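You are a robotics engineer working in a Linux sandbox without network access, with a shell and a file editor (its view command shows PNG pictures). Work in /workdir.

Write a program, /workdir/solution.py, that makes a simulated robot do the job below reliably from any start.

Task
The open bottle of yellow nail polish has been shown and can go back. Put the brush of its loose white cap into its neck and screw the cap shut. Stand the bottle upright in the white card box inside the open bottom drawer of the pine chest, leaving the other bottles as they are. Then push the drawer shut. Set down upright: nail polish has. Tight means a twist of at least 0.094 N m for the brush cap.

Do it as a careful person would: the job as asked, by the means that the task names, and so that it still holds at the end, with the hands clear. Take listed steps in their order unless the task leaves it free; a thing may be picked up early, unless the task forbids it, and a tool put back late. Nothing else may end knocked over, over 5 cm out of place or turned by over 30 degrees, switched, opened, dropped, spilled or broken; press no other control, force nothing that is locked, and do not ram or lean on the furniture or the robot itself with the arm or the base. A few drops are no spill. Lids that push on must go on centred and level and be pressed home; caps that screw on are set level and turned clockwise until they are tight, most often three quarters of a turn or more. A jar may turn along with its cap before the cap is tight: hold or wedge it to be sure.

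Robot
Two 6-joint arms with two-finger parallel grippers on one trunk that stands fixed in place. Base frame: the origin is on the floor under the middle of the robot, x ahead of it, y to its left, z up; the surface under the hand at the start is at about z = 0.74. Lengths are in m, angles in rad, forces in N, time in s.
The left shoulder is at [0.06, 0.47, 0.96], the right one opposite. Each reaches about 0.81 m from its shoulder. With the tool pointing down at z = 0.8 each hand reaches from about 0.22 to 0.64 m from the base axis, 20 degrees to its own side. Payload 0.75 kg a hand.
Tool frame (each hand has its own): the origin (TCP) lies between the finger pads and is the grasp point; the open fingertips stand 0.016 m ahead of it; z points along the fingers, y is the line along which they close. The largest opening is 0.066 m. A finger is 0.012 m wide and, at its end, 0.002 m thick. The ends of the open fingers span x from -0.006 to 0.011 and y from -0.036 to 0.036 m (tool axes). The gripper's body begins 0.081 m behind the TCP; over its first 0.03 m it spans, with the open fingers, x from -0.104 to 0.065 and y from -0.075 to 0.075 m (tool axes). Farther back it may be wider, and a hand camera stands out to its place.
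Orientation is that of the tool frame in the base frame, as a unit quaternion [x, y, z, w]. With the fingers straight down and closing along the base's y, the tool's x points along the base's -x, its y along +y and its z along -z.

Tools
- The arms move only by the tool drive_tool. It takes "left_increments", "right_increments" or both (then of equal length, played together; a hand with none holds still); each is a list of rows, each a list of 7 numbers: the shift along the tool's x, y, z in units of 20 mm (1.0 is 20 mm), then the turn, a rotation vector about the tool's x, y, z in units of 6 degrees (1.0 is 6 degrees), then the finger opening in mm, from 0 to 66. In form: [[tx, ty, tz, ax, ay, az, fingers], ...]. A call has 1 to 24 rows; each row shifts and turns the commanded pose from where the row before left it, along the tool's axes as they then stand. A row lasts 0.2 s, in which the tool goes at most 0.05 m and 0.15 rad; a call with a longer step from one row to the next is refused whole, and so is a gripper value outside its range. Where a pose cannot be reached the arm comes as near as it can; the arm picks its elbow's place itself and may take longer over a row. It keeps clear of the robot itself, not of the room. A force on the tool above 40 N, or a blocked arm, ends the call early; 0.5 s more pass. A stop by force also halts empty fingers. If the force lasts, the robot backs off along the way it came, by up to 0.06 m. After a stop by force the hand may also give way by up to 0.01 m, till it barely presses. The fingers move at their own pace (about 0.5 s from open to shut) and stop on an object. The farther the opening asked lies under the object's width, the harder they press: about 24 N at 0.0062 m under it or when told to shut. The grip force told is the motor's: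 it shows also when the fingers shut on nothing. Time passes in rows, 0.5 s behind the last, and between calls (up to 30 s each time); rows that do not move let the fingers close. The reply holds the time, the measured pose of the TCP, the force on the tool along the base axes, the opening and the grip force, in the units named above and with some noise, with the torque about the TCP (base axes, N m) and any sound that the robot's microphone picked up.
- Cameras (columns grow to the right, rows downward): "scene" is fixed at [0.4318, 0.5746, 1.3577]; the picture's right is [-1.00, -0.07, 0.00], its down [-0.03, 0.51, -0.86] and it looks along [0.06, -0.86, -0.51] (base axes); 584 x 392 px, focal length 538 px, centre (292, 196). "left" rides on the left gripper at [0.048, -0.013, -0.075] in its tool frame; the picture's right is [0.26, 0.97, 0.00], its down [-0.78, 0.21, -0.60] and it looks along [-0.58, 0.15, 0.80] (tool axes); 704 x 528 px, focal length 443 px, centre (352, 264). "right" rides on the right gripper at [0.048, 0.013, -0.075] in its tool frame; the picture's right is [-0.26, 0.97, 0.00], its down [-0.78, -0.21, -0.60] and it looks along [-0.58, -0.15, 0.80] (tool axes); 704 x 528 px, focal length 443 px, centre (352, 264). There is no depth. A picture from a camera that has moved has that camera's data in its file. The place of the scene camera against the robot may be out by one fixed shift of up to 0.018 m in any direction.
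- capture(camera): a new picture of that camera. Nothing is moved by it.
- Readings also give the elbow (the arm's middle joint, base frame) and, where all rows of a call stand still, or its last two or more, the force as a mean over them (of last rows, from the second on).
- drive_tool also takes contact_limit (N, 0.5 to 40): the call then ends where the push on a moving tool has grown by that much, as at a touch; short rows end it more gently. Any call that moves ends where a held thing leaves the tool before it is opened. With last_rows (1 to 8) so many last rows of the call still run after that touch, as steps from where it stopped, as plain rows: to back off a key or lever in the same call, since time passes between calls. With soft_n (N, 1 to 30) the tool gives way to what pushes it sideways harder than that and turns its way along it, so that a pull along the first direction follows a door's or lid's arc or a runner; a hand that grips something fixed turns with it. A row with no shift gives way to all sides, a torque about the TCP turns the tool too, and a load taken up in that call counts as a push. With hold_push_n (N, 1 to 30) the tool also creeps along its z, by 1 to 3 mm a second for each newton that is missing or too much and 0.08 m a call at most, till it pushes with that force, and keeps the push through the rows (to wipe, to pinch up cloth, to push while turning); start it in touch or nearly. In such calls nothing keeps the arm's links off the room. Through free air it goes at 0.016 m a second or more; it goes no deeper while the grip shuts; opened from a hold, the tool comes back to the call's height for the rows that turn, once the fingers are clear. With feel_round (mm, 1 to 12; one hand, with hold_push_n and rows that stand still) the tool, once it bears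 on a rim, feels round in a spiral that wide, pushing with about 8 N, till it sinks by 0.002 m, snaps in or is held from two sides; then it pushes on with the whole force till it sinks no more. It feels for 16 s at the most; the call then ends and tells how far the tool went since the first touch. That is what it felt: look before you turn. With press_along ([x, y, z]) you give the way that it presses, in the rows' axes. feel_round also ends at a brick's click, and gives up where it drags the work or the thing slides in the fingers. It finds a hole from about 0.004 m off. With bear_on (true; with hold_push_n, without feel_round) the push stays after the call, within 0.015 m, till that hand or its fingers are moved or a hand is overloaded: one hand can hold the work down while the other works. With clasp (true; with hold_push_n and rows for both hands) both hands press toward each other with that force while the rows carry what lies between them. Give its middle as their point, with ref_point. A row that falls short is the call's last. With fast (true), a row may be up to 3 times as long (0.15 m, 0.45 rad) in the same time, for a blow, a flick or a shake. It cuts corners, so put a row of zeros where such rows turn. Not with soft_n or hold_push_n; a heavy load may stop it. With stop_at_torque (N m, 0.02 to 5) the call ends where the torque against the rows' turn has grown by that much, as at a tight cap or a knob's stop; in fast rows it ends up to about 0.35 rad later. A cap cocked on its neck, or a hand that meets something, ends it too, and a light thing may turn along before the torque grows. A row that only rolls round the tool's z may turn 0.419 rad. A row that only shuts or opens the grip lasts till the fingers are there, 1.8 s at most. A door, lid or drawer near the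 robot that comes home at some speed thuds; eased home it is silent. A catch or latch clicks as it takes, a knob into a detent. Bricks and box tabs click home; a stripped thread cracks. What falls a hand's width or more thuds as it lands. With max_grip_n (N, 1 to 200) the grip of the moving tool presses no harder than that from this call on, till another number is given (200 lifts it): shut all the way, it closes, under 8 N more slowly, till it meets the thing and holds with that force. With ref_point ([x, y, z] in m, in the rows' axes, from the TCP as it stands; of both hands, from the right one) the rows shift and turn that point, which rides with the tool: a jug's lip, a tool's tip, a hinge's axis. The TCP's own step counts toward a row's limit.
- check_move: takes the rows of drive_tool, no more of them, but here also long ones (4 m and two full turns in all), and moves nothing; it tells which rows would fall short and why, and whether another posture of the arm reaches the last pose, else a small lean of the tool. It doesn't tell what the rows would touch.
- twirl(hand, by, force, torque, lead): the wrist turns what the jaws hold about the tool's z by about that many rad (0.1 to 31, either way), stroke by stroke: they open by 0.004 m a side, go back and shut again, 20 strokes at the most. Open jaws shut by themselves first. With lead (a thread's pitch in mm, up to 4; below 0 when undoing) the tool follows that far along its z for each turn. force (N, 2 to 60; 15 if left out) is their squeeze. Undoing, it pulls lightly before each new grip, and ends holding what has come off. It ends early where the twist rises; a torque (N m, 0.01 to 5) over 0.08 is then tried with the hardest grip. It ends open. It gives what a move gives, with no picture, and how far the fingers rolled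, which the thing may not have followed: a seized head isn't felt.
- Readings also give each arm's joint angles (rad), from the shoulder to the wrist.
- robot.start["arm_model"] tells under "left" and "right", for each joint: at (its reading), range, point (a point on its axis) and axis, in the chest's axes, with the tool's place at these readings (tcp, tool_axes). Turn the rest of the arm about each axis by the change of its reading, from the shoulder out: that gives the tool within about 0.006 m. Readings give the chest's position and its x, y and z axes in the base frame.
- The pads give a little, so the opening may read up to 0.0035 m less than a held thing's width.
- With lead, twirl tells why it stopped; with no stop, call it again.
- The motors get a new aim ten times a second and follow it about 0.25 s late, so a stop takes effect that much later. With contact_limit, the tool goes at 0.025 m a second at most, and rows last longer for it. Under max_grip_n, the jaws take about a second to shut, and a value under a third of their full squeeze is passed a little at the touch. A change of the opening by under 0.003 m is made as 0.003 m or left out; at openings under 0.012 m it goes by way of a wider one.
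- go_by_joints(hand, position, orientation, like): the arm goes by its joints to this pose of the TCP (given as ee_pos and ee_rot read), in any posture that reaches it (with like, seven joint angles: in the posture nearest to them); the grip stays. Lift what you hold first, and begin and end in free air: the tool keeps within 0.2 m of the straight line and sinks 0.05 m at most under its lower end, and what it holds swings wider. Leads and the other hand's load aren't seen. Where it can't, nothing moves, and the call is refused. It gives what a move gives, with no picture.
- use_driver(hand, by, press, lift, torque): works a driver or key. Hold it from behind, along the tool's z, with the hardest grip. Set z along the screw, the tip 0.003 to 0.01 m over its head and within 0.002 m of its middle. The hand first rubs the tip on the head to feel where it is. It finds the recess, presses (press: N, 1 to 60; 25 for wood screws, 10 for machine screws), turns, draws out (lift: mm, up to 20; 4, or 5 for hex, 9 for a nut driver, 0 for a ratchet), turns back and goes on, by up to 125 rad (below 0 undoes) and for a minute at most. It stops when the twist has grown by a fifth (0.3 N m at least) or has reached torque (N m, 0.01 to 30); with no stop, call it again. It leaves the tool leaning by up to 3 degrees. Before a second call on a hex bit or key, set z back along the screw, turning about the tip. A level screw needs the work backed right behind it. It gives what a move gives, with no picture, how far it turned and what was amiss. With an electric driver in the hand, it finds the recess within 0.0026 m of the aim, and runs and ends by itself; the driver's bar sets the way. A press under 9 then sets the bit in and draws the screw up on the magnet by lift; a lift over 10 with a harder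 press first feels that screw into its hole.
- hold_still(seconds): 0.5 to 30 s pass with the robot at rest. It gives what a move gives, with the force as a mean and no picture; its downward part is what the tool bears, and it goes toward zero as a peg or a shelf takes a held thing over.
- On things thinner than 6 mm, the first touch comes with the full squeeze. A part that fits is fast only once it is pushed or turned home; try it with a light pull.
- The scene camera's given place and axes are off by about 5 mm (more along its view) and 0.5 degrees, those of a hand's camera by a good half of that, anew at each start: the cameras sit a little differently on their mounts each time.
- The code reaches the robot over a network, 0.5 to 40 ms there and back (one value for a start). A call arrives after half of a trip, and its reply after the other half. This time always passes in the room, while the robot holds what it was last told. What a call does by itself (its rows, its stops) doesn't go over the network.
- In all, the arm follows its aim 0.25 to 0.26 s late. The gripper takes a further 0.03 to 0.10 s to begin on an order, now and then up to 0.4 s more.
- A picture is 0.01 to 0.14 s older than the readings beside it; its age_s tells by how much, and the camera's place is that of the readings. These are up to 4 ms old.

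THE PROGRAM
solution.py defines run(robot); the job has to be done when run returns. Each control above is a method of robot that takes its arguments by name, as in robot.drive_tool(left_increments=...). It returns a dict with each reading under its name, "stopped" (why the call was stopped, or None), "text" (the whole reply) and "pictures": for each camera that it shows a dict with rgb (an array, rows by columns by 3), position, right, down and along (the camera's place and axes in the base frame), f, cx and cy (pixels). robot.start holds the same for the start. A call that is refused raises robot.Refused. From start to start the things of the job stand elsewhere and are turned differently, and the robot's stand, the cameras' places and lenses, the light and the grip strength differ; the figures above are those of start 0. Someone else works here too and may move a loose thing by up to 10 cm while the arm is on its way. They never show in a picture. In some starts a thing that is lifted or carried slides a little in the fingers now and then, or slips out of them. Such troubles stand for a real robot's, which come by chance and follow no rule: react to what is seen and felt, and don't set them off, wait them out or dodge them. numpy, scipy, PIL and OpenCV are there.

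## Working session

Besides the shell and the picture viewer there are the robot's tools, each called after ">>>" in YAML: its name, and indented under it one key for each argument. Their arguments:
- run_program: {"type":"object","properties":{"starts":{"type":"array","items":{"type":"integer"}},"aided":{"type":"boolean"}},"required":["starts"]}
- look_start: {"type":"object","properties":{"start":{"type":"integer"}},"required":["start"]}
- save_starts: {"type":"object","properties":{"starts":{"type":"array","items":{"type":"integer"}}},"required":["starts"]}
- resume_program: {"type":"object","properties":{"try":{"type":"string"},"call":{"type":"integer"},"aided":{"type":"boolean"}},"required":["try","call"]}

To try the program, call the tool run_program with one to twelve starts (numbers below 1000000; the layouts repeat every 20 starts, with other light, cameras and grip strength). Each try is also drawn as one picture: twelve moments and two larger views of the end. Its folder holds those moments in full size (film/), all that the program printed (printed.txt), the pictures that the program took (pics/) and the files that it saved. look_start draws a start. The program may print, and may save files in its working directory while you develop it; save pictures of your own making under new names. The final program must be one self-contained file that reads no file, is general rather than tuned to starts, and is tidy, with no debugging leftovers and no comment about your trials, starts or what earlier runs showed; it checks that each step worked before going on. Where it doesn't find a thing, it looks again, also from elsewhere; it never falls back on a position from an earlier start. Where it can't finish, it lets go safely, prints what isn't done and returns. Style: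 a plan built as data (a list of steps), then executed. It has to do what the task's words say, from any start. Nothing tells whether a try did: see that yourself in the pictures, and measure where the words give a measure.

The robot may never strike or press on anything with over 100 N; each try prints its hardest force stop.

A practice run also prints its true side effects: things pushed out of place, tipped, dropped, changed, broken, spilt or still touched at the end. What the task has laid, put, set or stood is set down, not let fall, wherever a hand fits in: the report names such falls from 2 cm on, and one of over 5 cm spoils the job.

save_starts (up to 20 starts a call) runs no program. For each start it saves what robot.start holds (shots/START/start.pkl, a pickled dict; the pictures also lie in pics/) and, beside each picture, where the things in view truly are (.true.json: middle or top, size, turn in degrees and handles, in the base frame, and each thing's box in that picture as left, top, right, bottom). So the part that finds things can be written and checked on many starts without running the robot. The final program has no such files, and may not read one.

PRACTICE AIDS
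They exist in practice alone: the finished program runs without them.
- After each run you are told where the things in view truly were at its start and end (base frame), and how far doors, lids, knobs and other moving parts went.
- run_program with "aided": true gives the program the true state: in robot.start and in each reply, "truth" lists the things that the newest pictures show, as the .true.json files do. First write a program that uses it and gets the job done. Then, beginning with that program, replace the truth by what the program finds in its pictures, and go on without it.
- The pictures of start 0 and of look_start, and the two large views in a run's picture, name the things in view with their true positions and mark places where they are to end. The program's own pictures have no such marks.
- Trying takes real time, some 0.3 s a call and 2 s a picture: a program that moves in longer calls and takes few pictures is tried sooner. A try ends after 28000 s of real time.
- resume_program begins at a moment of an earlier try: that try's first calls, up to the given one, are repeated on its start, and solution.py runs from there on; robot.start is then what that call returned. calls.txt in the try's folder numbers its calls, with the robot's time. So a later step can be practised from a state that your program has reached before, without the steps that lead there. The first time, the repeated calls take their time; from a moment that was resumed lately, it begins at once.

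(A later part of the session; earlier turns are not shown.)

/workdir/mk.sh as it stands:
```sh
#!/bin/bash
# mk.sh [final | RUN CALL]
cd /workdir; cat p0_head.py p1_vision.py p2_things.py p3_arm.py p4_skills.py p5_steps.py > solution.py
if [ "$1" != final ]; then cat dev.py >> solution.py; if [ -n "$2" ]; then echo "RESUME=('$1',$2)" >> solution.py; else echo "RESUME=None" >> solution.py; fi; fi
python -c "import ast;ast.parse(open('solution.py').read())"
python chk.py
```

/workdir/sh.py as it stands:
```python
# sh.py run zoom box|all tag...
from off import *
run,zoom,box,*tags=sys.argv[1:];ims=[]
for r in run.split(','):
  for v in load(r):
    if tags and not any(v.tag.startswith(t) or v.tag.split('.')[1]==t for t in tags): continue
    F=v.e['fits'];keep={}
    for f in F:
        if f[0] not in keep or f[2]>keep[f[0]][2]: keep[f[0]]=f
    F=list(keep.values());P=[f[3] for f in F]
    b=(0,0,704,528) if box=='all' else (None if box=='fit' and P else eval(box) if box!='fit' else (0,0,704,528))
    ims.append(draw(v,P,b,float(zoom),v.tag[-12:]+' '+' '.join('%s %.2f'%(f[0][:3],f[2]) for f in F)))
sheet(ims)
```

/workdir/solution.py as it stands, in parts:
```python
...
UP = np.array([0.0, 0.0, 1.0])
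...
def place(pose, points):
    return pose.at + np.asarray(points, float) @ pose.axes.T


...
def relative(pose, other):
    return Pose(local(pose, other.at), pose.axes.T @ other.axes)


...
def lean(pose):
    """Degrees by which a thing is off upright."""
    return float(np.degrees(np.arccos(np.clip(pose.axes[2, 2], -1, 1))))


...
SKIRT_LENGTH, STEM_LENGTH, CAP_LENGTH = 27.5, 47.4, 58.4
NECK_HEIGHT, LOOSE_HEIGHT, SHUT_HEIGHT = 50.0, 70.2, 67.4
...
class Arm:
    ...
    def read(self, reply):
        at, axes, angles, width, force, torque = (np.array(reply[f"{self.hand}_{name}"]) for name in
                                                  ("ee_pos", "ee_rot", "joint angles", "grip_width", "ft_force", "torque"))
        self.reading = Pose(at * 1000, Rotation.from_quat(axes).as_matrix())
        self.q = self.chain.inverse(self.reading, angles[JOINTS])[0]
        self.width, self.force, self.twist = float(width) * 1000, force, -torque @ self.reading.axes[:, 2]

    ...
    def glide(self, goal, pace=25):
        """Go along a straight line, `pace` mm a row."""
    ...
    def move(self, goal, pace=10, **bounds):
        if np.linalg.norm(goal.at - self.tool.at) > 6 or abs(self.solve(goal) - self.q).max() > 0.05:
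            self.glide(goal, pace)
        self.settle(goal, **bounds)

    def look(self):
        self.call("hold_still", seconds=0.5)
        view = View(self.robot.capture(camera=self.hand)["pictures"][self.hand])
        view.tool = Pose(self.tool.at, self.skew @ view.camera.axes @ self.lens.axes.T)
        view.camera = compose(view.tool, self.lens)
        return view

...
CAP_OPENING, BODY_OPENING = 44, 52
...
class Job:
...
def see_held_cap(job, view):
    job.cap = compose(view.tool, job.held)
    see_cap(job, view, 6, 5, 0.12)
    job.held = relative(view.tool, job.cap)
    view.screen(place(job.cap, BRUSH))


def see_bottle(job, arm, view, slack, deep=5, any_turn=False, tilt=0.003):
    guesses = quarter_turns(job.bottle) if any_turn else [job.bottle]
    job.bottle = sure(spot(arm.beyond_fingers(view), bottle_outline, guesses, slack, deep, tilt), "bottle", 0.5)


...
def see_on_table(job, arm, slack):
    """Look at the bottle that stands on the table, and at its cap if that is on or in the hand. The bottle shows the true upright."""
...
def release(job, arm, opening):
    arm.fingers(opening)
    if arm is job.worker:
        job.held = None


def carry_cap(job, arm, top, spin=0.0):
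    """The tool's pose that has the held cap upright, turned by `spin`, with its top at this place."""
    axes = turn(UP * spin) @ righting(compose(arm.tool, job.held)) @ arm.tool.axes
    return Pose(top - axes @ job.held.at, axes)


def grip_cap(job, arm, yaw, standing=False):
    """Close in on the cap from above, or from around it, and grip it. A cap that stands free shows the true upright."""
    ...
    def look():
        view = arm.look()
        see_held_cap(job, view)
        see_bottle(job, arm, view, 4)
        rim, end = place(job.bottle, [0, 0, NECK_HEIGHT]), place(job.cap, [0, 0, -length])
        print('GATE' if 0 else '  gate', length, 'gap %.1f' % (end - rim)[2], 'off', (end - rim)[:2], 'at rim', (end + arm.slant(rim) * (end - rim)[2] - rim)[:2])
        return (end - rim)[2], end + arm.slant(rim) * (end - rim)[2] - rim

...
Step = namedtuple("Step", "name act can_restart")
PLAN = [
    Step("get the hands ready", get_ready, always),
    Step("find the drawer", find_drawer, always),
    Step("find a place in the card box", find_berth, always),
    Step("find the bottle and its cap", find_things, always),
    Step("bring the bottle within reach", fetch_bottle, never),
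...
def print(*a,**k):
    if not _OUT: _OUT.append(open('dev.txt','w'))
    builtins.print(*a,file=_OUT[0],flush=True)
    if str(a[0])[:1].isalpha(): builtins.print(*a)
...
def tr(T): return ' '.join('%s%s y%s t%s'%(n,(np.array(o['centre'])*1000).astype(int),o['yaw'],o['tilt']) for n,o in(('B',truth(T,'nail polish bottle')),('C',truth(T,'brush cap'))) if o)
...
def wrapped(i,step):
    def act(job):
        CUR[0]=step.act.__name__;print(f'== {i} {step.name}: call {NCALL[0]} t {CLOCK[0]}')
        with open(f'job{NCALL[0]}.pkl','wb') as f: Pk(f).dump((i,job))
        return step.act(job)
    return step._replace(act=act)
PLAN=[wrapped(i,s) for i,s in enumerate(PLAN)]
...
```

>>> run_program:
  starts: [2,103,105,115]
  aided: true

```text
start 2: the program ran to its end; ended at 473 s after 313 calls; force stops 0; side effects: none; picture: runs/024_start2/film.png
truly, at the start (base frame, m): nail polish bottle middle [0.275, 0.09, 0.765], turned 34.0 degrees; white card box top [0.485, -0.152, 0.802], turned -93.0 degrees; bottom drawer middle [0.593, -0.198, 0.831], slid to 0.253 (shut 0.0, open 0.27); brush cap middle [0.28, 0.05, 0.769], turned -90.0 degrees; brush cap middle [0.467, -0.229, 0.84], turned -94.0 degrees; brush cap middle [0.495, -0.221, 0.84], turned -94.0 degrees; nail polish bottle middle [0.467, -0.229, 0.827], turned -94.0 degrees; brush cap middle [0.502, -0.075, 0.84], turned -94.0 degrees; brush cap middle [0.495, -0.312, 0.836], turned -60.0 degrees; nail polish bottle middle [0.495, -0.221, 0.827], turned -94.0 degrees; brush cap middle [0.542, -0.216, 0.843], turned -98.0 degrees; card box middle [0.485, -0.152, 0.818], turned -93.0 degrees; brush cap middle [0.545, -0.161, 0.843], turned -80.0 degrees; brush cap middle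 [0.555, -0.189, 0.843], turned -90.0 degrees; brush cap middle [0.539, -0.244, 0.833], turned -50.0 degrees; brush cap middle [0.531, -0.269, 0.833], turned -120.0 degrees
truly, at the end (base frame, m): nail polish bottle middle [0.74, -0.139, 0.827], turned -94.0 degrees; bottom drawer middle [0.846, -0.198, 0.831], slid to -0.0 (shut 0.0, open 0.27); nail dryer middle [0.522, 0.29, 0.802], turned -90.0 degrees; practice nail middle [0.41, -0.45, 0.753], turned -90.0 degrees; swatch plate middle [0.4, 0.09, 0.745], turned -90.0 degrees; brush cap middle [0.52, -0.445, 0.78], turned -90.0 degrees; practice nail middle [0.41, -0.51, 0.753], turned -90.0 degrees; buffing block middle [0.48, 0.09, 0.752], turned -86.0 degrees; top coat bottle middle [0.52, -0.445, 0.765], turned -90.0 degrees; brush cap middle [0.59, -0.445, 0.78], turned -90.0 degrees; practice nail middle [0.41, -0.57, 0.753], turned -90.0 degrees; gel polish bottle middle [0.59, -0.445, 0.765], turned -90.0 degrees
truly, parts that move: bottom drawer slides from 0 (shut) to 270 (open) mm: 253 at the start, -0 to 253 on the way, -0 at the end; mix key slides from 0 (shut) to 2 (open) mm: -0 at the start, -0 to -0 on the way, -0 at the end; nail dryer switch turns from -11 (shut) to 11 (open) degrees: -11 at the start, -11 to -11 on the way, -11 at the end
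The bottle is shut tight and stands in the card box, and the drawer is shut.
END call 313 t 473.0

start 103: the program ran to its end; ended at 467 s after 318 calls; force stops 1, the hardest at 44 N; side effects: none; picture: runs/024_start103/film.png
truly, at the start (base frame, m): nail polish bottle middle [0.323, -0.094, 0.765], turned 21.0 degrees; bottom drawer middle [0.593, -0.248, 0.831], slid to 0.253 (shut 0.0, open 0.27); brush cap middle [0.495, -0.362, 0.836], turned -60.0 degrees; brush cap middle [0.28, 0.0, 0.769], turned -90.0 degrees; brush cap middle [0.467, -0.279, 0.84], turned -94.0 degrees; brush cap middle [0.544, -0.362, 0.833], turned -90.0 degrees; nail polish bottle middle [0.495, -0.362, 0.823], turned -60.0 degrees; swatch plate middle [0.4, 0.04, 0.745], turned -90.0 degrees; brush cap middle [0.531, -0.319, 0.833], turned -120.0 degrees; brush cap middle [0.495, -0.271, 0.84], turned -94.0 degrees; brush cap middle [0.539, -0.294, 0.833], turned -50.0 degrees; brush cap middle [0.576, -0.344, 0.834], turned -90.0 degrees; brush cap middle [0.557, -0.313, 0.833], turned -90.0 degrees; brush cap middle [0.6, -0.378, 0.838], turned -90.0 degrees; buffing block middle [0.48, 0.04, 0.752], turned -86.0 degrees; brush cap middle [0.542, -0.266, 0.843], turned -98.0 degrees
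truly, at the end (base frame, m): nail polish bottle middle [0.739, -0.184, 0.827], turned -89.0 degrees; bottom drawer middle [0.846, -0.248, 0.831], slid to -0.0 (shut 0.0, open 0.27); nail dryer middle [0.522, 0.24, 0.802], turned -90.0 degrees; practice nail middle [0.41, -0.5, 0.753], turned -90.0 degrees; nail dryer switch middle [0.555, 0.19, 0.758], turned to -11.0 degrees (shut -11.0, open 11.0); brush cap middle [0.52, -0.495, 0.78], turned -90.0 degrees; swatch plate middle [0.4, 0.04, 0.745], turned -90.0 degrees; top coat bottle middle [0.52, -0.495, 0.765], turned -90.0 degrees; practice nail middle [0.41, -0.56, 0.753], turned -90.0 degrees; buffing block middle [0.48, 0.04, 0.752], turned -86.0 degrees; brush cap middle [0.59, -0.495, 0.78], turned -90.0 degrees; gel polish bottle middle [0.59, -0.495, 0.765], turned -90.0 degrees
truly, parts that move: bottom drawer slides from 0 (shut) to 270 (open) mm: 253 at the start, -0 to 253 on the way, -0 at the end; mix key slides from 0 (shut) to 2 (open) mm: -0 at the start, -0 to -0 on the way, -0 at the end; dryer fan turns from 0 (shut) to 360 (open) degrees: 0 at the start, 0 to 0 on the way, 0 at the end; nail dryer switch turns from -11 (shut) to 11 (open) degrees: -11 at the start, -11 to -11 on the way, -11 at the end
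STOP stopped in row 4 (right hand): the force on the tool passed its limit at 44 N (the readings are from after the stop); the commanded pose is now the measured one
The bottle is shut tight and stands in the card box, and the drawer is shut.
END call 318 t 466.6

start 105: the program ran to its end; ended at 465 s after 330 calls; force stops 0; side effects: polish lemon/cap is still touched; picture: runs/024_start105/film.png
truly, at the start (base frame, m): nail polish bottle middle [0.389, -0.05, 0.765], turned -116.0 degrees; white card box top [0.535, -0.152, 0.802], turned -93.0 degrees; bottom drawer middle [0.643, -0.198, 0.831], slid to 0.253 (shut 0.0, open 0.27); brush cap middle [0.33, 0.05, 0.769], turned -90.0 degrees; brush cap middle [0.517, -0.229, 0.84], turned -94.0 degrees; brush cap middle [0.552, -0.075, 0.84], turned -94.0 degrees; swatch plate middle [0.45, 0.09, 0.745], turned -90.0 degrees; brush cap middle [0.545, -0.221, 0.84], turned -94.0 degrees; nail polish bottle middle [0.517, -0.229, 0.827], turned -94.0 degrees; nail polish bottle middle [0.552, -0.075, 0.827], turned -94.0 degrees; brush cap middle [0.545, -0.312, 0.836], turned -60.0 degrees; nail polish bottle middle [0.545, -0.221, 0.827], turned -94.0 degrees; brush cap middle [0.592, -0.216, 0.843], turned -98.0 degrees; card box middle [0.535, -0.152, 0.818], turned -93.0 degrees; buffing block middle [0.53, 0.09, 0.752], turned -86.0 degrees; brush cap middle [0.595, -0.161, 0.843], turned -80.0 degrees
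truly, at the end (base frame, m): nail polish bottle middle [0.299, -0.003, 0.913], turned 91.0 degrees; white card box top [0.535, -0.152, 0.802], turned -93.0 degrees; bottom drawer middle [0.643, -0.198, 0.831], slid to 0.253 (shut 0.0, open 0.27); brush cap middle [0.299, -0.003, 0.927], turned 173.0 degrees; swatch plate middle [0.45, 0.09, 0.745], turned -90.0 degrees; brush cap middle [0.552, -0.075, 0.84], turned -94.0 degrees; nail polish bottle middle [0.552, -0.075, 0.827], turned -94.0 degrees; card box middle [0.535, -0.152, 0.818], turned -93.0 degrees; buffing block middle [0.53, 0.09, 0.752], turned -86.0 degrees; brush cap middle [0.517, -0.229, 0.84], turned -94.0 degrees; brush cap middle [0.601, -0.103, 0.843], turned -105.0 degrees; brush cap middle [0.616, -0.072, 0.843], turned -70.0 degrees; nail polish bottle middle [0.517, -0.229, 0.827], turned -94.0 degrees; brush cap middle [0.545, -0.221, 0.84], turned -94.0 degrees; nail polish bottle middle [0.601, -0.103, 0.824], turned -105.0 degrees; brush cap middle [0.595, -0.161, 0.843], turned -80.0 degrees
truly, parts that move: bottom drawer slides from 0 (shut) to 270 (open) mm: 253 at the start, 253 to 253 on the way, 253 at the end; dryer fan turns from 0 (shut) to 360 (open) degrees: 0 at the start, 0 to 0 on the way, 0 at the end
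Could not bring the bottle within reach: the bottle is not seen where it should be
Could not set the cap on the neck: the cap catches on the neck
Could not hold the bottle with the left hand: the left hand does not reach [300.  66. 938.]
Could not hold the bottle with the left hand: the left hand does not reach [300.  76. 916.]
Could not hold the bottle with the left hand: the left hand does not reach [298.  76. 918.]
Could not hold the bottle with the left hand: the left hand does not reach [299.  76. 915.]
Not done: hold the bottle with the left hand; tighten the cap; take the bottle back; stand the bottle in the card box; see that the bottle stands in the box; push the drawer shut; take the hands away
END call 330 t 464.7

start 115: the program ran to its end; ended at 605 s after 427 calls; force stops 0; side effects: none; picture: runs/024_start115/film.png
truly, at the start (base frame, m): nail polish bottle middle [0.413, -0.04, 0.765], turned -56.0 degrees; white card box top [0.536, -0.202, 0.802], turned -93.0 degrees; bottom drawer middle [0.643, -0.247, 0.831], slid to 0.253 (shut 0.0, open 0.27); brush cap middle [0.33, 0.0, 0.769], turned -90.0 degrees; swatch plate middle [0.45, 0.04, 0.745], turned -90.0 degrees; brush cap middle [0.517, -0.279, 0.84], turned -94.0 degrees; buffing block middle [0.53, 0.04, 0.752], turned -86.0 degrees; brush cap middle [0.545, -0.362, 0.836], turned -60.0 degrees; brush cap middle [0.545, -0.271, 0.84], turned -94.0 degrees; brush cap middle [0.581, -0.319, 0.833], turned -120.0 degrees; nail polish bottle middle [0.545, -0.362, 0.823], turned -60.0 degrees; nail polish bottle middle [0.545, -0.271, 0.827], turned -94.0 degrees; brush cap middle [0.592, -0.266, 0.843], turned -98.0 degrees; brush cap middle [0.589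, -0.294, 0.833], turned -50.0 degrees; brush cap middle [0.594, -0.362, 0.833], turned -90.0 degrees; brush cap middle [0.616, -0.122, 0.843], turned -70.0 degrees
truly, at the end (base frame, m): nail polish bottle middle [0.787, -0.184, 0.827], turned 171.0 degrees; bottom drawer middle [0.896, -0.247, 0.831], slid to -0.0 (shut 0.0, open 0.27); nail dryer middle [0.572, 0.24, 0.802], turned -90.0 degrees; practice nail middle [0.46, -0.5, 0.753], turned -90.0 degrees; swatch plate middle [0.45, 0.04, 0.745], turned -90.0 degrees; brush cap middle [0.57, -0.495, 0.78], turned -90.0 degrees; nail dryer switch middle [0.605, 0.19, 0.758], turned to -11.0 degrees (shut -11.0, open 11.0); practice nail middle [0.46, -0.56, 0.753], turned -90.0 degrees; top coat bottle middle [0.57, -0.495, 0.765], turned -90.0 degrees; buffing block middle [0.53, 0.04, 0.752], turned -86.0 degrees
truly, parts that move: bottom drawer slides from 0 (shut) to 270 (open) mm: 253 at the start, -0 to 253 on the way, -0 at the end; mix key slides from 0 (shut) to 2 (open) mm: -0 at the start, -0 to -0 on the way, -0 at the end; nail dryer switch turns from -11 (shut) to 11 (open) degrees: -11 at the start, -11 to -11 on the way, -11 at the end
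Could not set the cap on the neck: the cap catches on the neck
The bottle is shut tight and stands in the card box, and the drawer is shut.
END call 427 t 604.8
```

```bash
cd /workdir && for s in 2 103 105 115; do echo "#### $s"; awk '/^== 6 /{p=1} /^== 8 |^== 3 /{p=0} p' runs/024_start$s/dev.txt | awk '/look/{t=$0;sub(/.*\| /,"",t);n=$2" c"$4} /gate/{print n,$0,"|",t} /^==|^Could/' | sed 's/  */ /g; s/\[ /[/g' | cut -c1-150; done
```

```text
#### 2
== 6 put the brush into the neck: call 43 t 60.1
13 c55 gate 58.4 gap 3.2 off [0.8 -1.2] at rim [0.2 -0.1] | B[275 90 765] y34.0 t0 C[276 88 822] y114.0 t1
14 c58 gate 58.4 gap -4.7 off [-0.8 1.9] at rim [0.1 0.3] | B[275 90 765] y34.0 t0 C[275 91 814] y114.0 t2
15 c61 gate 47.4 gap 2.6 off [1.1 -0.7] at rim [0.7 0.2] | B[275 90 765] y34.0 t0 C[276 89 811] y114.0 t1
16 c64 gate 47.4 gap -5.6 off [0.2 1.4] at rim [1.2 -0.5] | B[275 91 765] y33.0 t0 C[275 91 802] y114.0 t2
== 7 set the cap on the neck: call 64 t 90.1
17 c77 gate 27.5 gap 2.2 off [1. 0.4] at rim [0.6 1.2] | B[276 90 765] y33.0 t0 C[276 90 791] y113.0 t0
18 c83 gate 27.5 gap 2.5 off [0.4 -0. ] at rim [-0. 0.8] | B[276 89 765] y33.0 t0 C[276 89 791] y113.0 t0
19 c86 gate 27.5 gap 2.6 off [0.7 -0.8] at rim [0.3 0.1] | B[276 89 765] y33.0 t0 C[276 88 791] y113.0 t0
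20 c89 gate 27.5 gap -3.0 off [-0.3 0.9] at rim [0.2 -0.1] | B[275 90 765] y33.0 t1 C[275 90 786] y113.0 t0
#### 103
== 6 put the brush into the neck: call 41 t 56.8
13 c52 gate 58.4 gap 2.2 off [-0.2 1.2] at rim [-0.6 0.6] | B[323 -94 765] y21.0 t0 C[323 -93 820] y-100.0 t0
14 c55 gate 58.4 gap -3.0 off [-1.2 -1. ] at rim [-0.5 -0.1] | B[323 -94 765] y21.0 t0 C[322 -94 815] y-100.0 t1
15 c60 gate 47.4 gap 3.8 off [1.2 0.7] at rim [0.3 -0.4] | B[323 -94 765] y21.0 t0 C[324 -93 811] y-100.0 t1
16 c63 gate 47.4 gap -4.8 off [-0.1 -0.8] at rim [1. 0.6] | B[323 -95 765] y22.0 t0 C[323 -95 803] y-100.0 t2
== 7 set the cap on the neck: call 63 t 85.2
17 c69 gate 27.5 gap 2.1 off [0.1 -0. ] at rim [-0.4 -0.6] | B[323 -94 765] y22.0 t0 C[323 -94 790] y-100.0 t1
18 c80 gate 27.5 gap 3.4 off [0.2 0.2] at rim [-0.5 -0.8] | B[323 -93 765] y22.0 t0 C[324 -93 791] y-100.0 t1
19 c92 gate 27.5 gap 2.8 off [0. -0.8] at rim [-0.6 -1.6] | B[324 -92 765] y23.0 t0 C[324 -92 790] y-100.0 t0
20 c95 gate 27.5 gap 2.9 off [0.6 0.7] at rim [-0. -0.1] | B[324 -92 765] y23.0 t0 C[325 -91 791] y-100.0 t0
21 c98 gate 27.5 gap -3.1 off [-0.8 -0.7] at rim [-0.1 0.2] | B[324 -92 765] y23.0 t0 C[323 -93 784] y-100.0 t1
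#### 105
== 6 put the brush into the neck: call 64 t 87.7
16 c78 gate 58.4 gap 3.1 off [1.1 1.4] at rim [0.4 0.4] | B[325 -99 765] y-120.0 t0 C[326 -98 822] y-98.0 t0
17 c81 gate 58.4 gap 1.3 off [1.2 1.6] at rim [0.9 1.2] | B[325 -99 765] y-120.0 t0 C[326 -97 820] y-98.0 t0
18 c85 gate 58.4 gap 1.5 off [-0. 0.1] at rim [-0.4 -0.3] | B[325 -99 765] y-120.0 t0 C[325 -99 820] y-98.0 t1
19 c88 gate 58.4 gap -2.5 off [0.1 0.1] at rim [0.6 0.8] | B[325 -99 765] y-120.0 t0 C[325 -99 816] y-98.0 t1
20 c95 gate 47.4 gap 3.5 off [0.9 1.1] at rim [0.2 0. ] | B[325 -99 765] y-120.0 t1 C[326 -98 812] y-98.0 t0
21 c98 gate 47.4 gap -1.7 off [-0.4 -0.6] at rim [-0. -0.1] | B[325 -99 765] y-120.0 t0 C[325 -100 806] y-98.0 t1
== 7 set the cap on the neck: call 98 t 130.4
22 c105 gate 27.5 gap 2.1 off [0.9 0.9] at rim [0.5 0.3] | B[325 -99 765] y-120.0 t0 C[326 -98 791] y-98.0 t1
23 c108 gate 27.5 gap 2.5 off [0.2 0.6] at rim [-0.3 -0.1] | B[325 -99 765] y-120.0 t0 C[325 -98 791] y-98.0 t1
24 c111 gate 27.5 gap 0.2 off [0.2 0.2] at rim [0.2 0.2] | B[325 -99 765] y-120.0 t0 C[325 -99 789] y-98.0 t1
25 c114 gate 27.5 gap 1.9 off [0.2 0.3] at rim [-0.2 -0.3] | B[325 -99 765] y-120.0 t0 C[325 -99 791] y-98.0 t1
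26 c117 gate 27.5 gap -1.2 off [-0. -0.5] at rim [0.2 -0.1] | B[325 -99 765] y-120.0 t0 C[325 -99 788] y-98.0 t1
27 c123 gate 27.5 gap 2.6 off [1.1 0.7] at rim [0.6 -0.1] | B[325 -99 765] y-120.0 t0 C[326 -98 791] y-98.0 t1
28 c126 gate 27.5 gap -0.4 off [1. 0.4] at rim [1. 0.5] | B[325 -99 765] y-120.0 t0 C[326 -99 789] y-98.0 t1
29 c133 gate 27.5 gap 2.8 off [-0. 0.9] at rim [-0.6 0. ] | B[325 -99 765] y-120.0 t0 C[325 -98 792] y-98.0 t1
30 c136 gate 27.5 gap -0.0 off [-0.1 0.5] at rim [-0.1 0.5] | B[325 -99 765] y-120.0 t0 C[325 -98 789] y-98.0 t1
31 c139 gate 27.5 gap 2.0 off [0.5 1.3] at rim [0.1 0.7] | B[325 -99 765] y-120.0 t0 C[326 -98 791] y-98.0 t1
32 c142 gate 27.5 gap -0.3 off [0.8 0.5] at rim [0.9 0.6] | B[325 -99 765] y-120.0 t0 C[326 -98 789] y-98.0 t1
33 c153 gate 27.5 gap 3.8 off [0.5 0.5] at rim [-0.3 -0.6] | B[325 -99 765] y-120.0 t0 C[326 -98 792] y-97.0 t1
34 c156 gate 27.5 gap -0.8 off [-0.5 -0.9] at rim [-0.3 -0.7] | B[325 -99 765] y-120.0 t1 C[325 -100 787] y-96.0 t0
Could not set the cap on the neck: the cap catches on the neck
== 6 put the brush into the neck: call 165 t 210.8
39 c176 gate 58.4 gap 1.6 off [0.9 0.7] at rim [0.6 0.2] | B[320 -103 765] y-121.0 t0 C[321 -102 820] y-98.0 t0
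40 c179 gate 58.4 gap 0.4 off [1.2 0.8] at rim [1.1 0.7] | B[320 -103 765] y-121.0 t0 C[322 -102 819] y-98.0 t0
41 c184 gate 58.4 gap 3.0 off [0.9 1.2] at rim [0.2 0.3] | B[320 -103 765] y-121.0 t0 C[321 -102 822] y-98.0 t1
42 c187 gate 58.4 gap -3.4 off [-0.8 -1.6] at rim [-0. -0.6] | B[320 -103 765] y-121.0 t0 C[320 -104 815] y-97.0 t2
43 c190 gate 47.4 gap 2.1 off [0.8 0.9] at rim [0.4 0.3] | B[320 -103 765] y-121.0 t0 C[321 -102 810] y-98.0 t0
44 c193 gate 47.4 gap -4.5 off [-0.6 -1.3] at rim [0.3 0.1] | B[320 -103 765] y-121.0 t0 C[320 -104 804] y-98.0 t1
== 7 set the cap on the neck: call 193 t 245.0
45 c206 gate 27.5 gap 2.7 off [0.2 0.7] at rim [-0.4 -0.1] | B[320 -103 765] y-122.0 t0 C[320 -103 791] y-98.0 t1
46 c209 gate 27.5 gap 0.1 off [-0.3 0.7] at rim [-0.3 0.6] | B[320 -103 765] y-122.0 t0 C[320 -102 789] y-98.0 t1
47 c216 gate 27.5 gap 2.1 off [0.2 0.4] at rim [-0.3 -0.3] | B[320 -103 765] y-122.0 t0 C[320 -103 791] y-97.0 t1
48 c219 gate 27.5 gap -2.6 off [-1. -1.3] at rim [-0.5 -0.5] | B[319 -104 765] y-122.0 t2 C[318 -105 786] y-97.0 t2
#### 115
== 6 put the brush into the neck: call 41 t 58.4
13 c55 gate 58.4 gap 2.6 off [0.8 0.7] at rim [0.3 0.1] | B[413 -40 765] y-56.0 t0 C[414 -39 821] y-45.0 t0
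14 c58 gate 58.4 gap -1.3 off [-0.4 -0.3] at rim [-0.1 0. ] | B[413 -40 765] y-56.0 t0 C[413 -39 817] y-45.0 t1
15 c61 gate 58.4 gap 4.3 off [1.2 1.2] at rim [0.3 0.2] | B[413 -40 765] y-56.0 t0 C[414 -38 822] y-45.0 t1
16 c64 gate 58.4 gap -2.1 off [-0.5 -0.6] at rim [-0. -0.2] | B[413 -40 765] y-56.0 t0 C[413 -40 816] y-45.0 t1
17 c74 gate 47.4 gap 3.5 off [0.7 1.3] at rim [0.1 0.5] | B[413 -40 765] y-56.0 t0 C[414 -38 811] y-46.0 t0
18 c77 gate 47.4 gap -6.7 off [-1.1 -0.5] at rim [0.2 1.1] | B[413 -40 765] y-56.0 t0 C[412 -40 801] y-46.0 t1
== 7 set the cap on the neck: call 77 t 104.1
19 c83 gate 27.5 gap 3.0 off [0.9 0.7] at rim [0.3 -0. ] | B[413 -40 765] y-56.0 t0 C[413 -39 791] y-46.0 t0
20 c86 gate 27.5 gap 0.6 off [0.3 0.7] at rim [0.2 0.6] | B[413 -40 765] y-56.0 t0 C[413 -39 789] y-46.0 t0
21 c90 gate 27.5 gap 2.0 off [0.7 0.7] at rim [0.3 0.2] | B[413 -40 765] y-56.0 t0 C[413 -39 790] y-47.0 t0
22 c93 gate 27.5 gap 0.7 off [0.9 0.9] at rim [0.8 0.8] | B[413 -40 765] y-56.0 t0 C[413 -39 789] y-47.0 t0
23 c97 gate 27.5 gap 2.3 off [1.1 0.7] at rim [0.7 0.2] | B[413 -40 765] y-56.0 t0 C[414 -39 791] y-47.0 t0
24 c100 gate 27.5 gap 0.5 off [0.6 0.7] at rim [0.5 0.6] | B[413 -40 765] y-56.0 t0 C[413 -39 789] y-47.0 t1
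25 c112 gate 27.5 gap 1.3 off [0.7 0.8] at rim [0.4 0.5] | B[412 -40 765] y-58.0 t0 C[412 -39 789] y-47.0 t1
26 c124 gate 27.5 gap 2.6 off [-0. -0.1] at rim [-0.6 -0.7] | B[412 -39 765] y-59.0 t0 C[411 -39 791] y-48.0 t1
27 c127 gate 27.5 gap 3.2 off [-0.1 0.7] at rim [-0.7 0. ] | B[412 -39 765] y-59.0 t0 C[411 -39 792] y-48.0 t1
28 c130 gate 27.5 gap 1.0 off [-0.6 -0.1] at rim [-0.8 -0.3] | B[411 -39 765] y-59.0 t1 C[411 -39 789] y-48.0 t1
29 c138 gate 27.5 gap 2.2 off [0.1 1. ] at rim [-0.3 0.5] | B[412 -39 765] y-59.0 t0 C[412 -37 791] y-48.0 t1
30 c141 gate 27.5 gap 0.2 off [-0.2 0.7] at rim [-0.2 0.6] | B[412 -39 765] y-59.0 t0 C[411 -38 789] y-48.0 t1
31 c153 gate 27.5 gap 2.2 off [-0. 1.5] at rim [-0.5 1. ] | B[412 -39 765] y-60.0 t0 C[411 -38 791] y-48.0 t1
32 c156 gate 27.5 gap 2.4 off [0.3 -0.3] at rim [-0.2 -0.9] | B[412 -39 765] y-60.0 t0 C[412 -39 791] y-48.0 t1
33 c159 gate 27.5 gap 1.0 off [-0.9 -0.5] at rim [-1.1 -0.7] | B[412 -39 765] y-60.0 t0 C[410 -40 789] y-48.0 t1
Could not set the cap on the neck: the cap catches on the neck
== 6 put the brush into the neck: call 171 t 220.2
39 c182 gate 58.4 gap 3.1 off [0.5 1. ] at rim [-0.1 0.2] | B[410 -44 765] y-61.0 t0 C[410 -42 821] y-42.0 t1
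40 c185 gate 58.4 gap -1.8 off [-0.6 -0.1] at rim [-0.2 0.3] | B[410 -44 765] y-61.0 t0 C[409 -43 817] y-42.0 t1
41 c189 gate 47.4 gap 2.5 off [1. 1.3] at rim [0.5 0.7] | B[410 -44 765] y-61.0 t0 C[410 -42 810] y-42.0 t0
42 c194 gate 47.4 gap 3.4 off [1. 1.] at rim [0.3 0.2] | B[410 -44 765] y-61.0 t0 C[410 -42 811] y-42.0 t1
43 c197 gate 47.4 gap -5.3 off [-0.6 -0.4] at rim [0.4 0.9] | B[409 -44 765] y-61.0 t0 C[409 -44 803] y-42.0 t1
== 7 set the cap on the neck: call 197 t 252.7
44 c205 gate 27.5 gap 1.0 off [0.5 0.2] at rim [0.3 -0.1] | B[409 -44 765] y-61.0 t0 C[410 -43 789] y-42.0 t0
45 c208 gate 27.5 gap -7.0 off [0.6 1. ] at rim [2. 2.6] | B[408 -46 765] y-60.0 t1 C[408 -45 783] y-42.0 t1
```

```bash
cd /workdir && cat > x2.py <<'EOF'

def seat_x(job):
    arm=job.worker;rng=np.random.default_rng(NCALL[0])
    for off,gap0 in [(0.3,1.5),(0.7,1.5),(1.0,1.5),(0.7,4),(1.0,4),(1.4,4),(0.7,7),(1.1,7),(1.4,7),(1.4,1.5)]:
        a=rng.random()*7;aside=off*np.array([np.cos(a),np.sin(a),0])
        for k in range(3):
            rim=place(job.bottle,[0,0,NECK_HEIGHT])
            if k==0 and (job.cap.at-rim)[2]<27: arm.glide(carry_cap(job,arm,rim+UP*(SKIRT_LENGTH+gap0+1)),pace=3)
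            arm.move(carry_cap(job,arm,rim+aside+UP*(SKIRT_LENGTH+gap0)),pace=4,across=.4,along=1.2,degrees=1)
            view=arm.look();see_held_cap(job,view);see_bottle(job,arm,view,4)
            m=place(job.cap,[0,0,-SKIRT_LENGTH])-place(job.bottle,[0,0,NECK_HEIGHT])
            if np.hypot(*(m-aside)[:2])<.45: break
        l0=lean(job.cap);release(job,arm,CAP_OPENING);job.capped=True
        see_on_table(job,arm,6);c=relative(job.bottle,job.cap)
        print('X off %.2f'%np.hypot(*m[:2]),m,'lean %.1f'%l0,'-> h %.1f lean %.1f'%(c.at[2],lean(c)),'call',NCALL[0],tr(arm.robot.last.get('truth')))
        grip_cap(job,arm,arm.yaw);see_held_cap(job,arm.look())
    raise SystemExit
def stop(job): raise KeyboardInterrupt
PLAN[7]=wrapped(7,Step('x',lambda job:(seat_x(job)),never))
EOF
sed -i 's/    raise SystemExit/    raise ValueError("done")/' x2.py; ./mk.sh 024_start115 77; cat x2.py >> solution.py
```

```text
long         print('GATE' if 0 else '  gate', length, 'gap %.1f' 
long         if fit.score > 0.55 and lean(fit.pose) < 6 and all(a
```

>>> resume_program:
  try: "024_start115"
  call: 77
  aided: true

```text
start 115: the program ran to its end; ended at 178 s after 60 calls; force stops 0; side effects: none; picture: runs/025_start115/film.png
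truly, at the start (base frame, m): nail polish bottle middle [0.413, -0.04, 0.765], turned -56.0 degrees; white card box top [0.536, -0.202, 0.802], turned -93.0 degrees; bottom drawer middle [0.643, -0.247, 0.831], slid to 0.253 (shut 0.0, open 0.27); brush cap middle [0.33, 0.0, 0.769], turned -90.0 degrees; swatch plate middle [0.45, 0.04, 0.745], turned -90.0 degrees; brush cap middle [0.517, -0.279, 0.84], turned -94.0 degrees; buffing block middle [0.53, 0.04, 0.752], turned -86.0 degrees; brush cap middle [0.545, -0.362, 0.836], turned -60.0 degrees; brush cap middle [0.545, -0.271, 0.84], turned -94.0 degrees; brush cap middle [0.581, -0.319, 0.833], turned -120.0 degrees; nail polish bottle middle [0.545, -0.362, 0.823], turned -60.0 degrees; nail polish bottle middle [0.545, -0.271, 0.827], turned -94.0 degrees; brush cap middle [0.592, -0.266, 0.843], turned -98.0 degrees; brush cap middle [0.589, -0.294, 0.833], turned -50.0 degrees; brush cap middle [0.594, -0.362, 0.833], turned -90.0 degrees; brush cap middle [0.616, -0.122, 0.843], turned -70.0 degrees
truly, at the end (base frame, m): nail polish bottle middle [0.411, -0.042, 0.765], turned -57.0 degrees; white card box top [0.536, -0.202, 0.802], turned -93.0 degrees; bottom drawer middle [0.643, -0.247, 0.831], slid to 0.253 (shut 0.0, open 0.27); brush cap middle [0.411, -0.042, 0.781], turned -46.0 degrees; brush cap middle [0.517, -0.279, 0.84], turned -94.0 degrees; settled polish bottle middle [0.46, 0.42, 0.765], turned -90.0 degrees; brush cap middle [0.552, -0.125, 0.84], turned -94.0 degrees; brush cap middle [0.545, -0.271, 0.84], turned -94.0 degrees; nail polish bottle middle [0.517, -0.279, 0.827], turned -94.0 degrees; card box middle [0.536, -0.202, 0.818], turned -93.0 degrees; nail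 polish bottle middle [0.545, -0.271, 0.827], turned -94.0 degrees; brush cap middle [0.595, -0.21, 0.843], turned -80.0 degrees; brush cap middle [0.601, -0.153, 0.843], turned -105.0 degrees; brush cap middle [0.592, -0.266, 0.843], turned -98.0 degrees; brush cap middle [0.611, -0.181, 0.843], turned -85.0 degrees; brush cap middle [0.605, -0.239, 0.843], turned -90.0 degrees
truly, parts that move: bottom drawer slides from 0 (shut) to 270 (open) mm: 253 at the start, 253 to 253 on the way, 253 at the end; dryer fan turns from 0 (shut) to 360 (open) degrees: 0 at the start, 0 to 0 on the way, 0 at the end; nail dryer switch turns from -11 (shut) to 11 (open) degrees: -11 at the start, -11 to -11 on the way, -11 at the end
X off 0.63 [ 0.5 -0.4  1. ] lean 0.2 -> h 71.1 lean 0.5 call 90 B[413 -40 765] y-56.0 t0 C[413 -40 781] y-46.0 t0
Could not x: the cap is not seen where it should be
CRASH in <lambda>   File "solution.py", line 755, in carry_cap
    axes = turn(UP * spin) @ righting(compose(arm.tool, job.held)) @ arm.tool.axes
                                      ~~~~~~~^^^^^^^^^^^^^^^^^^^^
  File "solution.py", line 61, in compose
    return Pose(place(pose, inner.at), pose.axes @ inner.axes)
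                            ^^^^^^^^
AttributeError: 'NoneType' object has no attribute 'at'

END call 137 t 178.4
```

```bash
cd /workdir && sed 's/skew.*F \[/F[/; s/  */ /g; s/\[ /[/g' runs/025_start115/dev.txt | cut -c1-170 | head -40; python sh.py 025_start115 1 all 3 4 5 6
```

```text
== 7 x: call 77 t 0
 settle 6 [-0.5 -1.5 1. ] -> [0. -0.1 0.7] [-4 2 -44 -6 -10 6 -5 7 -8 2 -3 5]
 look 0 call 87 r [413.5 -42.8 810.1] yaw 103 w 16.5 F[5.4 4.8 0.2] Tz 0.01 G 20 | B[413 -40 765] y-56.0 t0 C[413 -40 789] y-46.0 t1
 cap 0.94 [413.5 -42.6 819.7] rel [-0.3 -0.1 -9.6] lean 0.2 yaw 44
 bottle 0.94 [413.2 -42.2 741.2] rel [-0.3 0. 68.9] lean 0.1 yaw 122
 look 1 call 90 r [413.4 -43.1 811.1] yaw 103 w 43.6 F[-12.1 -14.5 -1.9] Tz -0.01 G 0 | B[413 -40 765] y-56.0 t0 C[413 -40 781] y-46.0 t0
 cap 0.92 [413.4 -42.9 812.4] rel [-0.2 0. -1.3] lean 0.9 yaw -0
 bottle 0.93 [413.4 -42.1 741.3] rel [-0.7 -0.6 69.8] lean 0.4 yaw 122
X off 0.63 [0.5 -0.4 1. ] lean 0.2 -> h 71.1 lean 0.5 call 90 B[413 -40 765] y-56.0 t0 C[413 -40 781] y-46.0 t0
 settle 8 [0.1 0.3 2. ] -> [0.4 -0.1 -0.3] [-4 3 -44 -7 -10 1 -3 7 -3 3 -3 5]
 look 2 call 101 r [413.1 -42.6 802.9] yaw 103 w 43.6 F[-8.8 -9.6 -1.6] Tz 0.01 G 0 | B[413 -40 765] y-56.0 t0 C[413 -40 781] y-46.0 t0
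 cap 0.89 [413.1 -42.8 812.2] rel [0.2 0. -9.3] lean 0.6 yaw 0
 look 3 call 104 r [413.1 -42.1 803.2] yaw 103 w 16.8 F[-5.7 -6.1 0.8] Tz -0.04 G 21 | B[412 -39 765] y-56.0 t1 C[413 -39 782] y-46.0 t1
 cap 0.93 [413.3 -41.9 812.4] rel [-0.1 -0.2 -9.2] lean 0.5 yaw 0
 settle 7 [1. 0. 5.3] -> [-0.3 0.1 -0.3] [-3 3 -50 -7 -16 -1 -5 7 -1 1 -3 5]
 look 4 call 114 r [413.1 -43. 811.7] yaw 103 w 16.8 F[-10.2 -13.4 -2.1] Tz -0.01 G 22 | B[412 -40 774] y-56.0 t1 C[413 -40 790] y-46.0 t1
 cap 0.92 [413.2 -42.7 820.8] rel [-0.2 -0.2 -9.1] lean 0.5 yaw -0
 bottle 0.97 [412.8 -43.2 750.6] rel [-0.6 0.3 61.1] lean 0.4 yaw 122
 settle 3 [-1. -1.2 1.3] -> [-0.1 -0.2 -0.9] [-3 3 -54 -7 -15 10 -5 7 -8 3 -3 5]
 look 5 call 120 r [412.2 -44. 821.4] yaw 103 w 16.8 F[4.3 6.2 -1. ] Tz 0.02 G 22 | B[412 -41 783] y-57.0 t1 C[412 -41 800] y-46.0 t1
 cap 0.91 [412.3 -43.7 830.5] rel [-0.1 -0.2 -9.1] lean 0.1 yaw -0
 bottle 0.94 [412. -43.9 759.9] rel [-0.6 0.3 61.5] lean 0.4 yaw 122
 settle 5 [1.1 1.3 1.2] -> [0.1 0.1 -0. ] [-3 3 -55 -7 -15 10 -5 7 -6 0 -3 5]
 look 6 call 128 r [411.3 -45. 829.8] yaw 103 w 16.8 F[7. 8. -0.9] Tz -0.01 G 21 | B[411 -42 792] y-57.0 t0 C[411 -42 808] y-46.0 t0
 cap 0.93 [411.4 -44.8 838.9] rel [-0.1 -0.2 -9.1] lean 0.2 yaw -0
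 bottle 0.90 [411.2 -44.7 768.3] rel [-0.6 0.3 61.5] lean 0.4 yaw 122
 look 7 call 131 r [411.2 -45. 829.9] yaw 103 w 43.6 F[7.4 7.5 0. ] Tz 0.01 G 0 | B[411 -42 765] y-57.0 t0 C[411 -42 781] y-46.0 t0
 cap 0.42 [411.5 -45.8 840.1] rel [0.9 -0.2 -10.2] lean 1.4 yaw 0
Could not x: the cap is not seen where it should be
== 3 find the bottle and its cap: call 132 t 171.8
 look 8 call 137 r [300.2 -170.7 1047.6] yaw 90 w 43.6 F[-0.9 0.1 0.7] Tz 0.05 G 0 | B[411 -42 765] y-57.0 t0 C[411 -42 781] y-46.0 t0
 bottle 0.74 [414.7 -43.5 741.6] rel [-187.7 -113.4 273.6] lean 0.9 yaw 30
 cap 0.96 [413.5 -45.1 814.4] rel [-171.2 -112.4 202.6] lean 1.1 yaw -0
 cap 0.46 [442.9 1.2 790.9] rel [-221.4 -141.6 216.2] lean 1.8 yaw 0
 cap 0.48 [510.5 119.9 798. ] rel [-336.4 -208.9 185. ] lean 0.2 yaw -0
 cap 0.67 [420.9 -61.9 800.5] rel [-157.6 -119.9 219.7] lean 2.0 yaw 0
== 4 bring the bottle within reach: call 137 t 178.4
== 5 pick up the cap: call 137 t 178.4
== 6 put the brush into the neck: call 137 t 178.4
== 7 x: call 137 t 178.4
```

View /workdir/v/a.png

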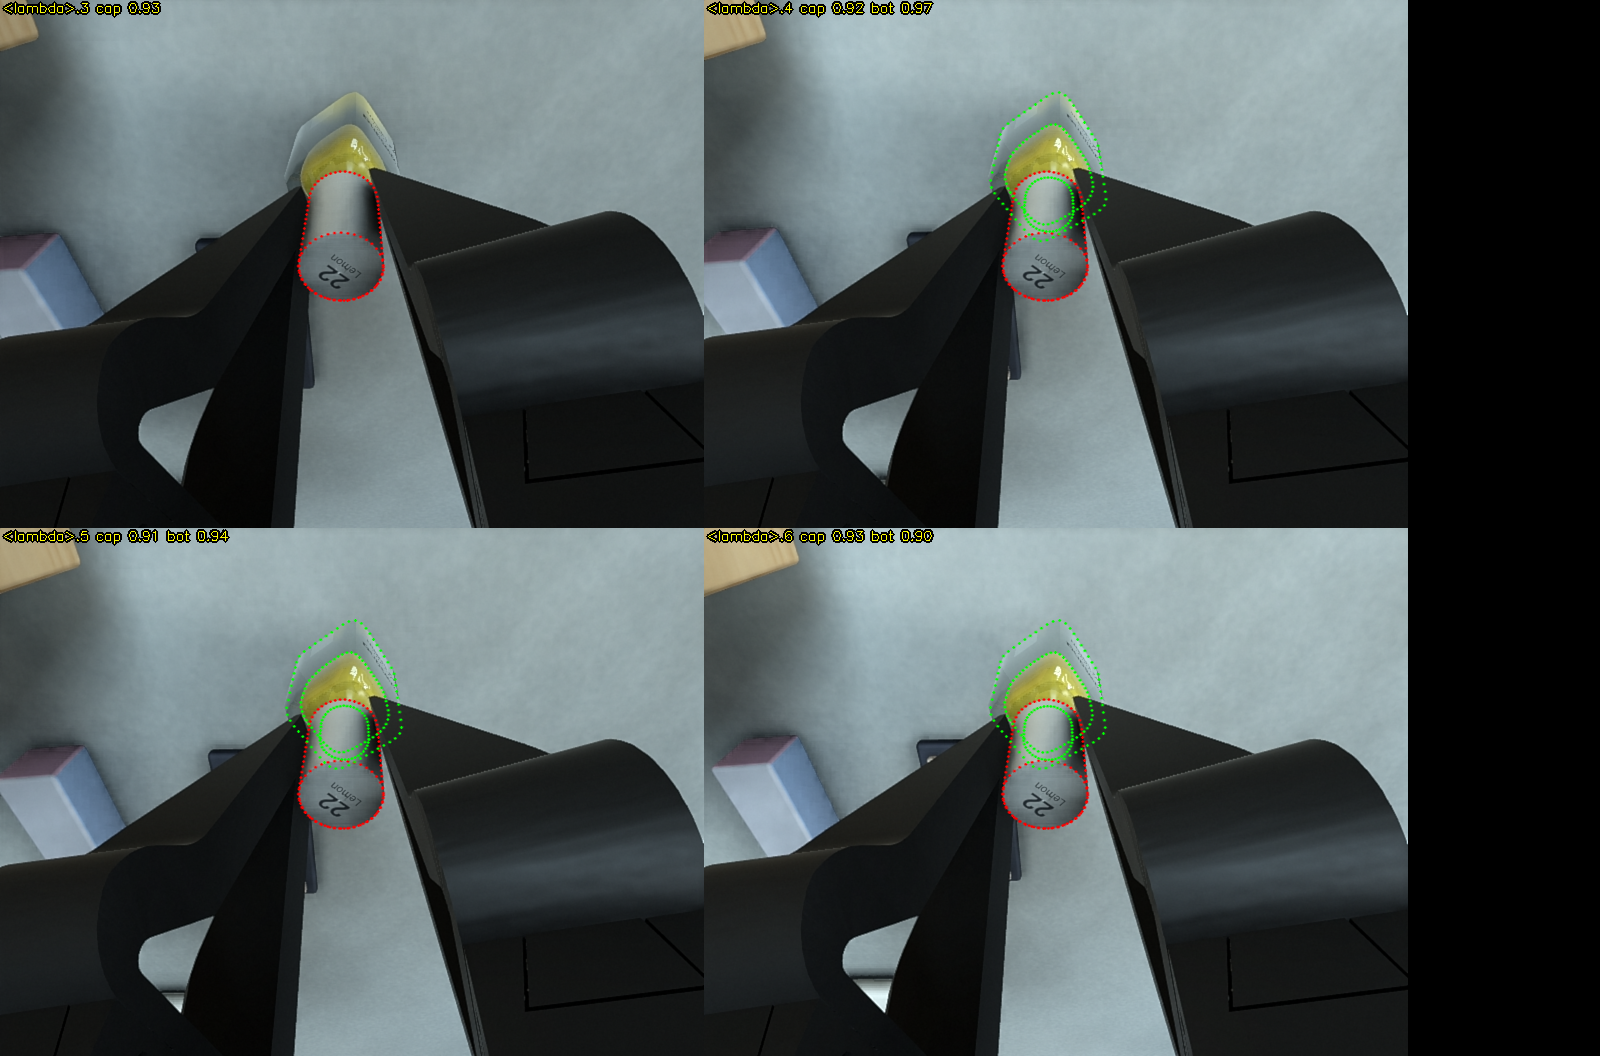

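```bash
cd /workdir && python - <<'EOF'
s=open('x2.py').read()
s=s.replace("[(0.3,1.5),(0.7,1.5),(1.0,1.5),(0.7,4),(1.0,4),(1.4,4),(0.7,7),(1.1,7),(1.4,7),(1.4,1.5)]","SERIES")
s=s.replace("        grip_cap(job,arm,arm.yaw)","        if c.at[2]<72.5: break\n        grip_cap(job,arm,arm.yaw)")
open('x2.py','w').write(s)
EOF
./mk.sh 024_start115 77 >/dev/null; cat x2.py >> solution.py; echo "SERIES=[(1.6,1.5),(1.6,4),(1.3,1.5),(1.3,4),(1,1.5),(1,4),(.7,1.5),(.7,4)]" >> solution.py
```

```text
(no output)
```

>>> resume_program:
  try: "024_start115"
  call: 77
  aided: true

```text
start 115: the program ran to its end; ended at 181 s after 68 calls; force stops 0; side effects: none; picture: runs/026_start115/film.png
truly, at the start (base frame, m): nail polish bottle middle [0.413, -0.04, 0.765], turned -56.0 degrees; white card box top [0.536, -0.202, 0.802], turned -93.0 degrees; bottom drawer middle [0.643, -0.247, 0.831], slid to 0.253 (shut 0.0, open 0.27); brush cap middle [0.33, 0.0, 0.769], turned -90.0 degrees; swatch plate middle [0.45, 0.04, 0.745], turned -90.0 degrees; brush cap middle [0.517, -0.279, 0.84], turned -94.0 degrees; buffing block middle [0.53, 0.04, 0.752], turned -86.0 degrees; brush cap middle [0.545, -0.362, 0.836], turned -60.0 degrees; brush cap middle [0.545, -0.271, 0.84], turned -94.0 degrees; brush cap middle [0.581, -0.319, 0.833], turned -120.0 degrees; nail polish bottle middle [0.545, -0.362, 0.823], turned -60.0 degrees; nail polish bottle middle [0.545, -0.271, 0.827], turned -94.0 degrees; brush cap middle [0.592, -0.266, 0.843], turned -98.0 degrees; brush cap middle [0.589, -0.294, 0.833], turned -50.0 degrees; brush cap middle [0.594, -0.362, 0.833], turned -90.0 degrees; brush cap middle [0.616, -0.122, 0.843], turned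 -70.0 degrees
truly, at the end (base frame, m): nail polish bottle middle [0.414, -0.036, 0.765], turned -53.0 degrees; white card box top [0.536, -0.202, 0.802], turned -93.0 degrees; bottom drawer middle [0.643, -0.247, 0.831], slid to 0.253 (shut 0.0, open 0.27); brush cap middle [0.414, -0.036, 0.781], turned -47.0 degrees; swatch plate middle [0.45, 0.04, 0.745], turned -90.0 degrees; buffing block middle [0.53, 0.04, 0.752], turned -86.0 degrees; card box middle [0.536, -0.202, 0.818], turned -93.0 degrees; brush cap middle [0.616, -0.122, 0.843], turned -70.0 degrees; brush cap middle [0.601, -0.153, 0.843], turned -105.0 degrees; brush cap middle [0.611, -0.181, 0.843], turned -85.0 degrees; nail polish bottle middle [0.595, -0.21, 0.824], turned -80.0 degrees; brush cap middle [0.595, -0.21, 0.843], turned -80.0 degrees; nail polish bottle middle [0.517, -0.279, 0.827], turned -94.0 degrees; brush cap middle [0.517, -0.279, 0.84], turned -94.0 degrees; nail polish bottle middle [0.545, -0.271, 0.827], turned -94.0 degrees; brush cap middle [0.666, -0.125, 0.843], turned -78.0 degrees
truly, parts that move: bottom drawer slides from 0 (shut) to 270 (open) mm: 253 at the start, 253 to 253 on the way, 253 at the end
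X off 1.53 [ 1.3 -0.9  1.4] lean 0.1 -> h 77.8 lean 7.2 call 89 B[414 -40 765] y-56.0 t0 C[416 -41 788] y-47.0 t7
X off 1.91 [-1.4 -1.3  5.7] lean 1.9 -> h 78.9 lean 6.2 call 104 B[414 -40 765] y-57.0 t0 C[412 -42 788] y-49.0 t9
X off 0.21 [-0.1 -0.2  1.8] lean 0.9 -> h 71.3 lean 0.5 call 145 B[414 -36 765] y-53.0 t0 C[414 -36 781] y-47.0 t0
CRASH in <lambda>            ~~~~~~~~^^^^^
  File "solution.py", line 1340, in <lambda>
    PLAN[7]=wrapped(7,Step('x',lambda job:(seat_x(job)),never))
                                           ~~~~~~^^^^^
  File "solution.py", line 1338, in seat_x
    raise ValueError("done")
ValueError: done

END call 145 t 181.0
```

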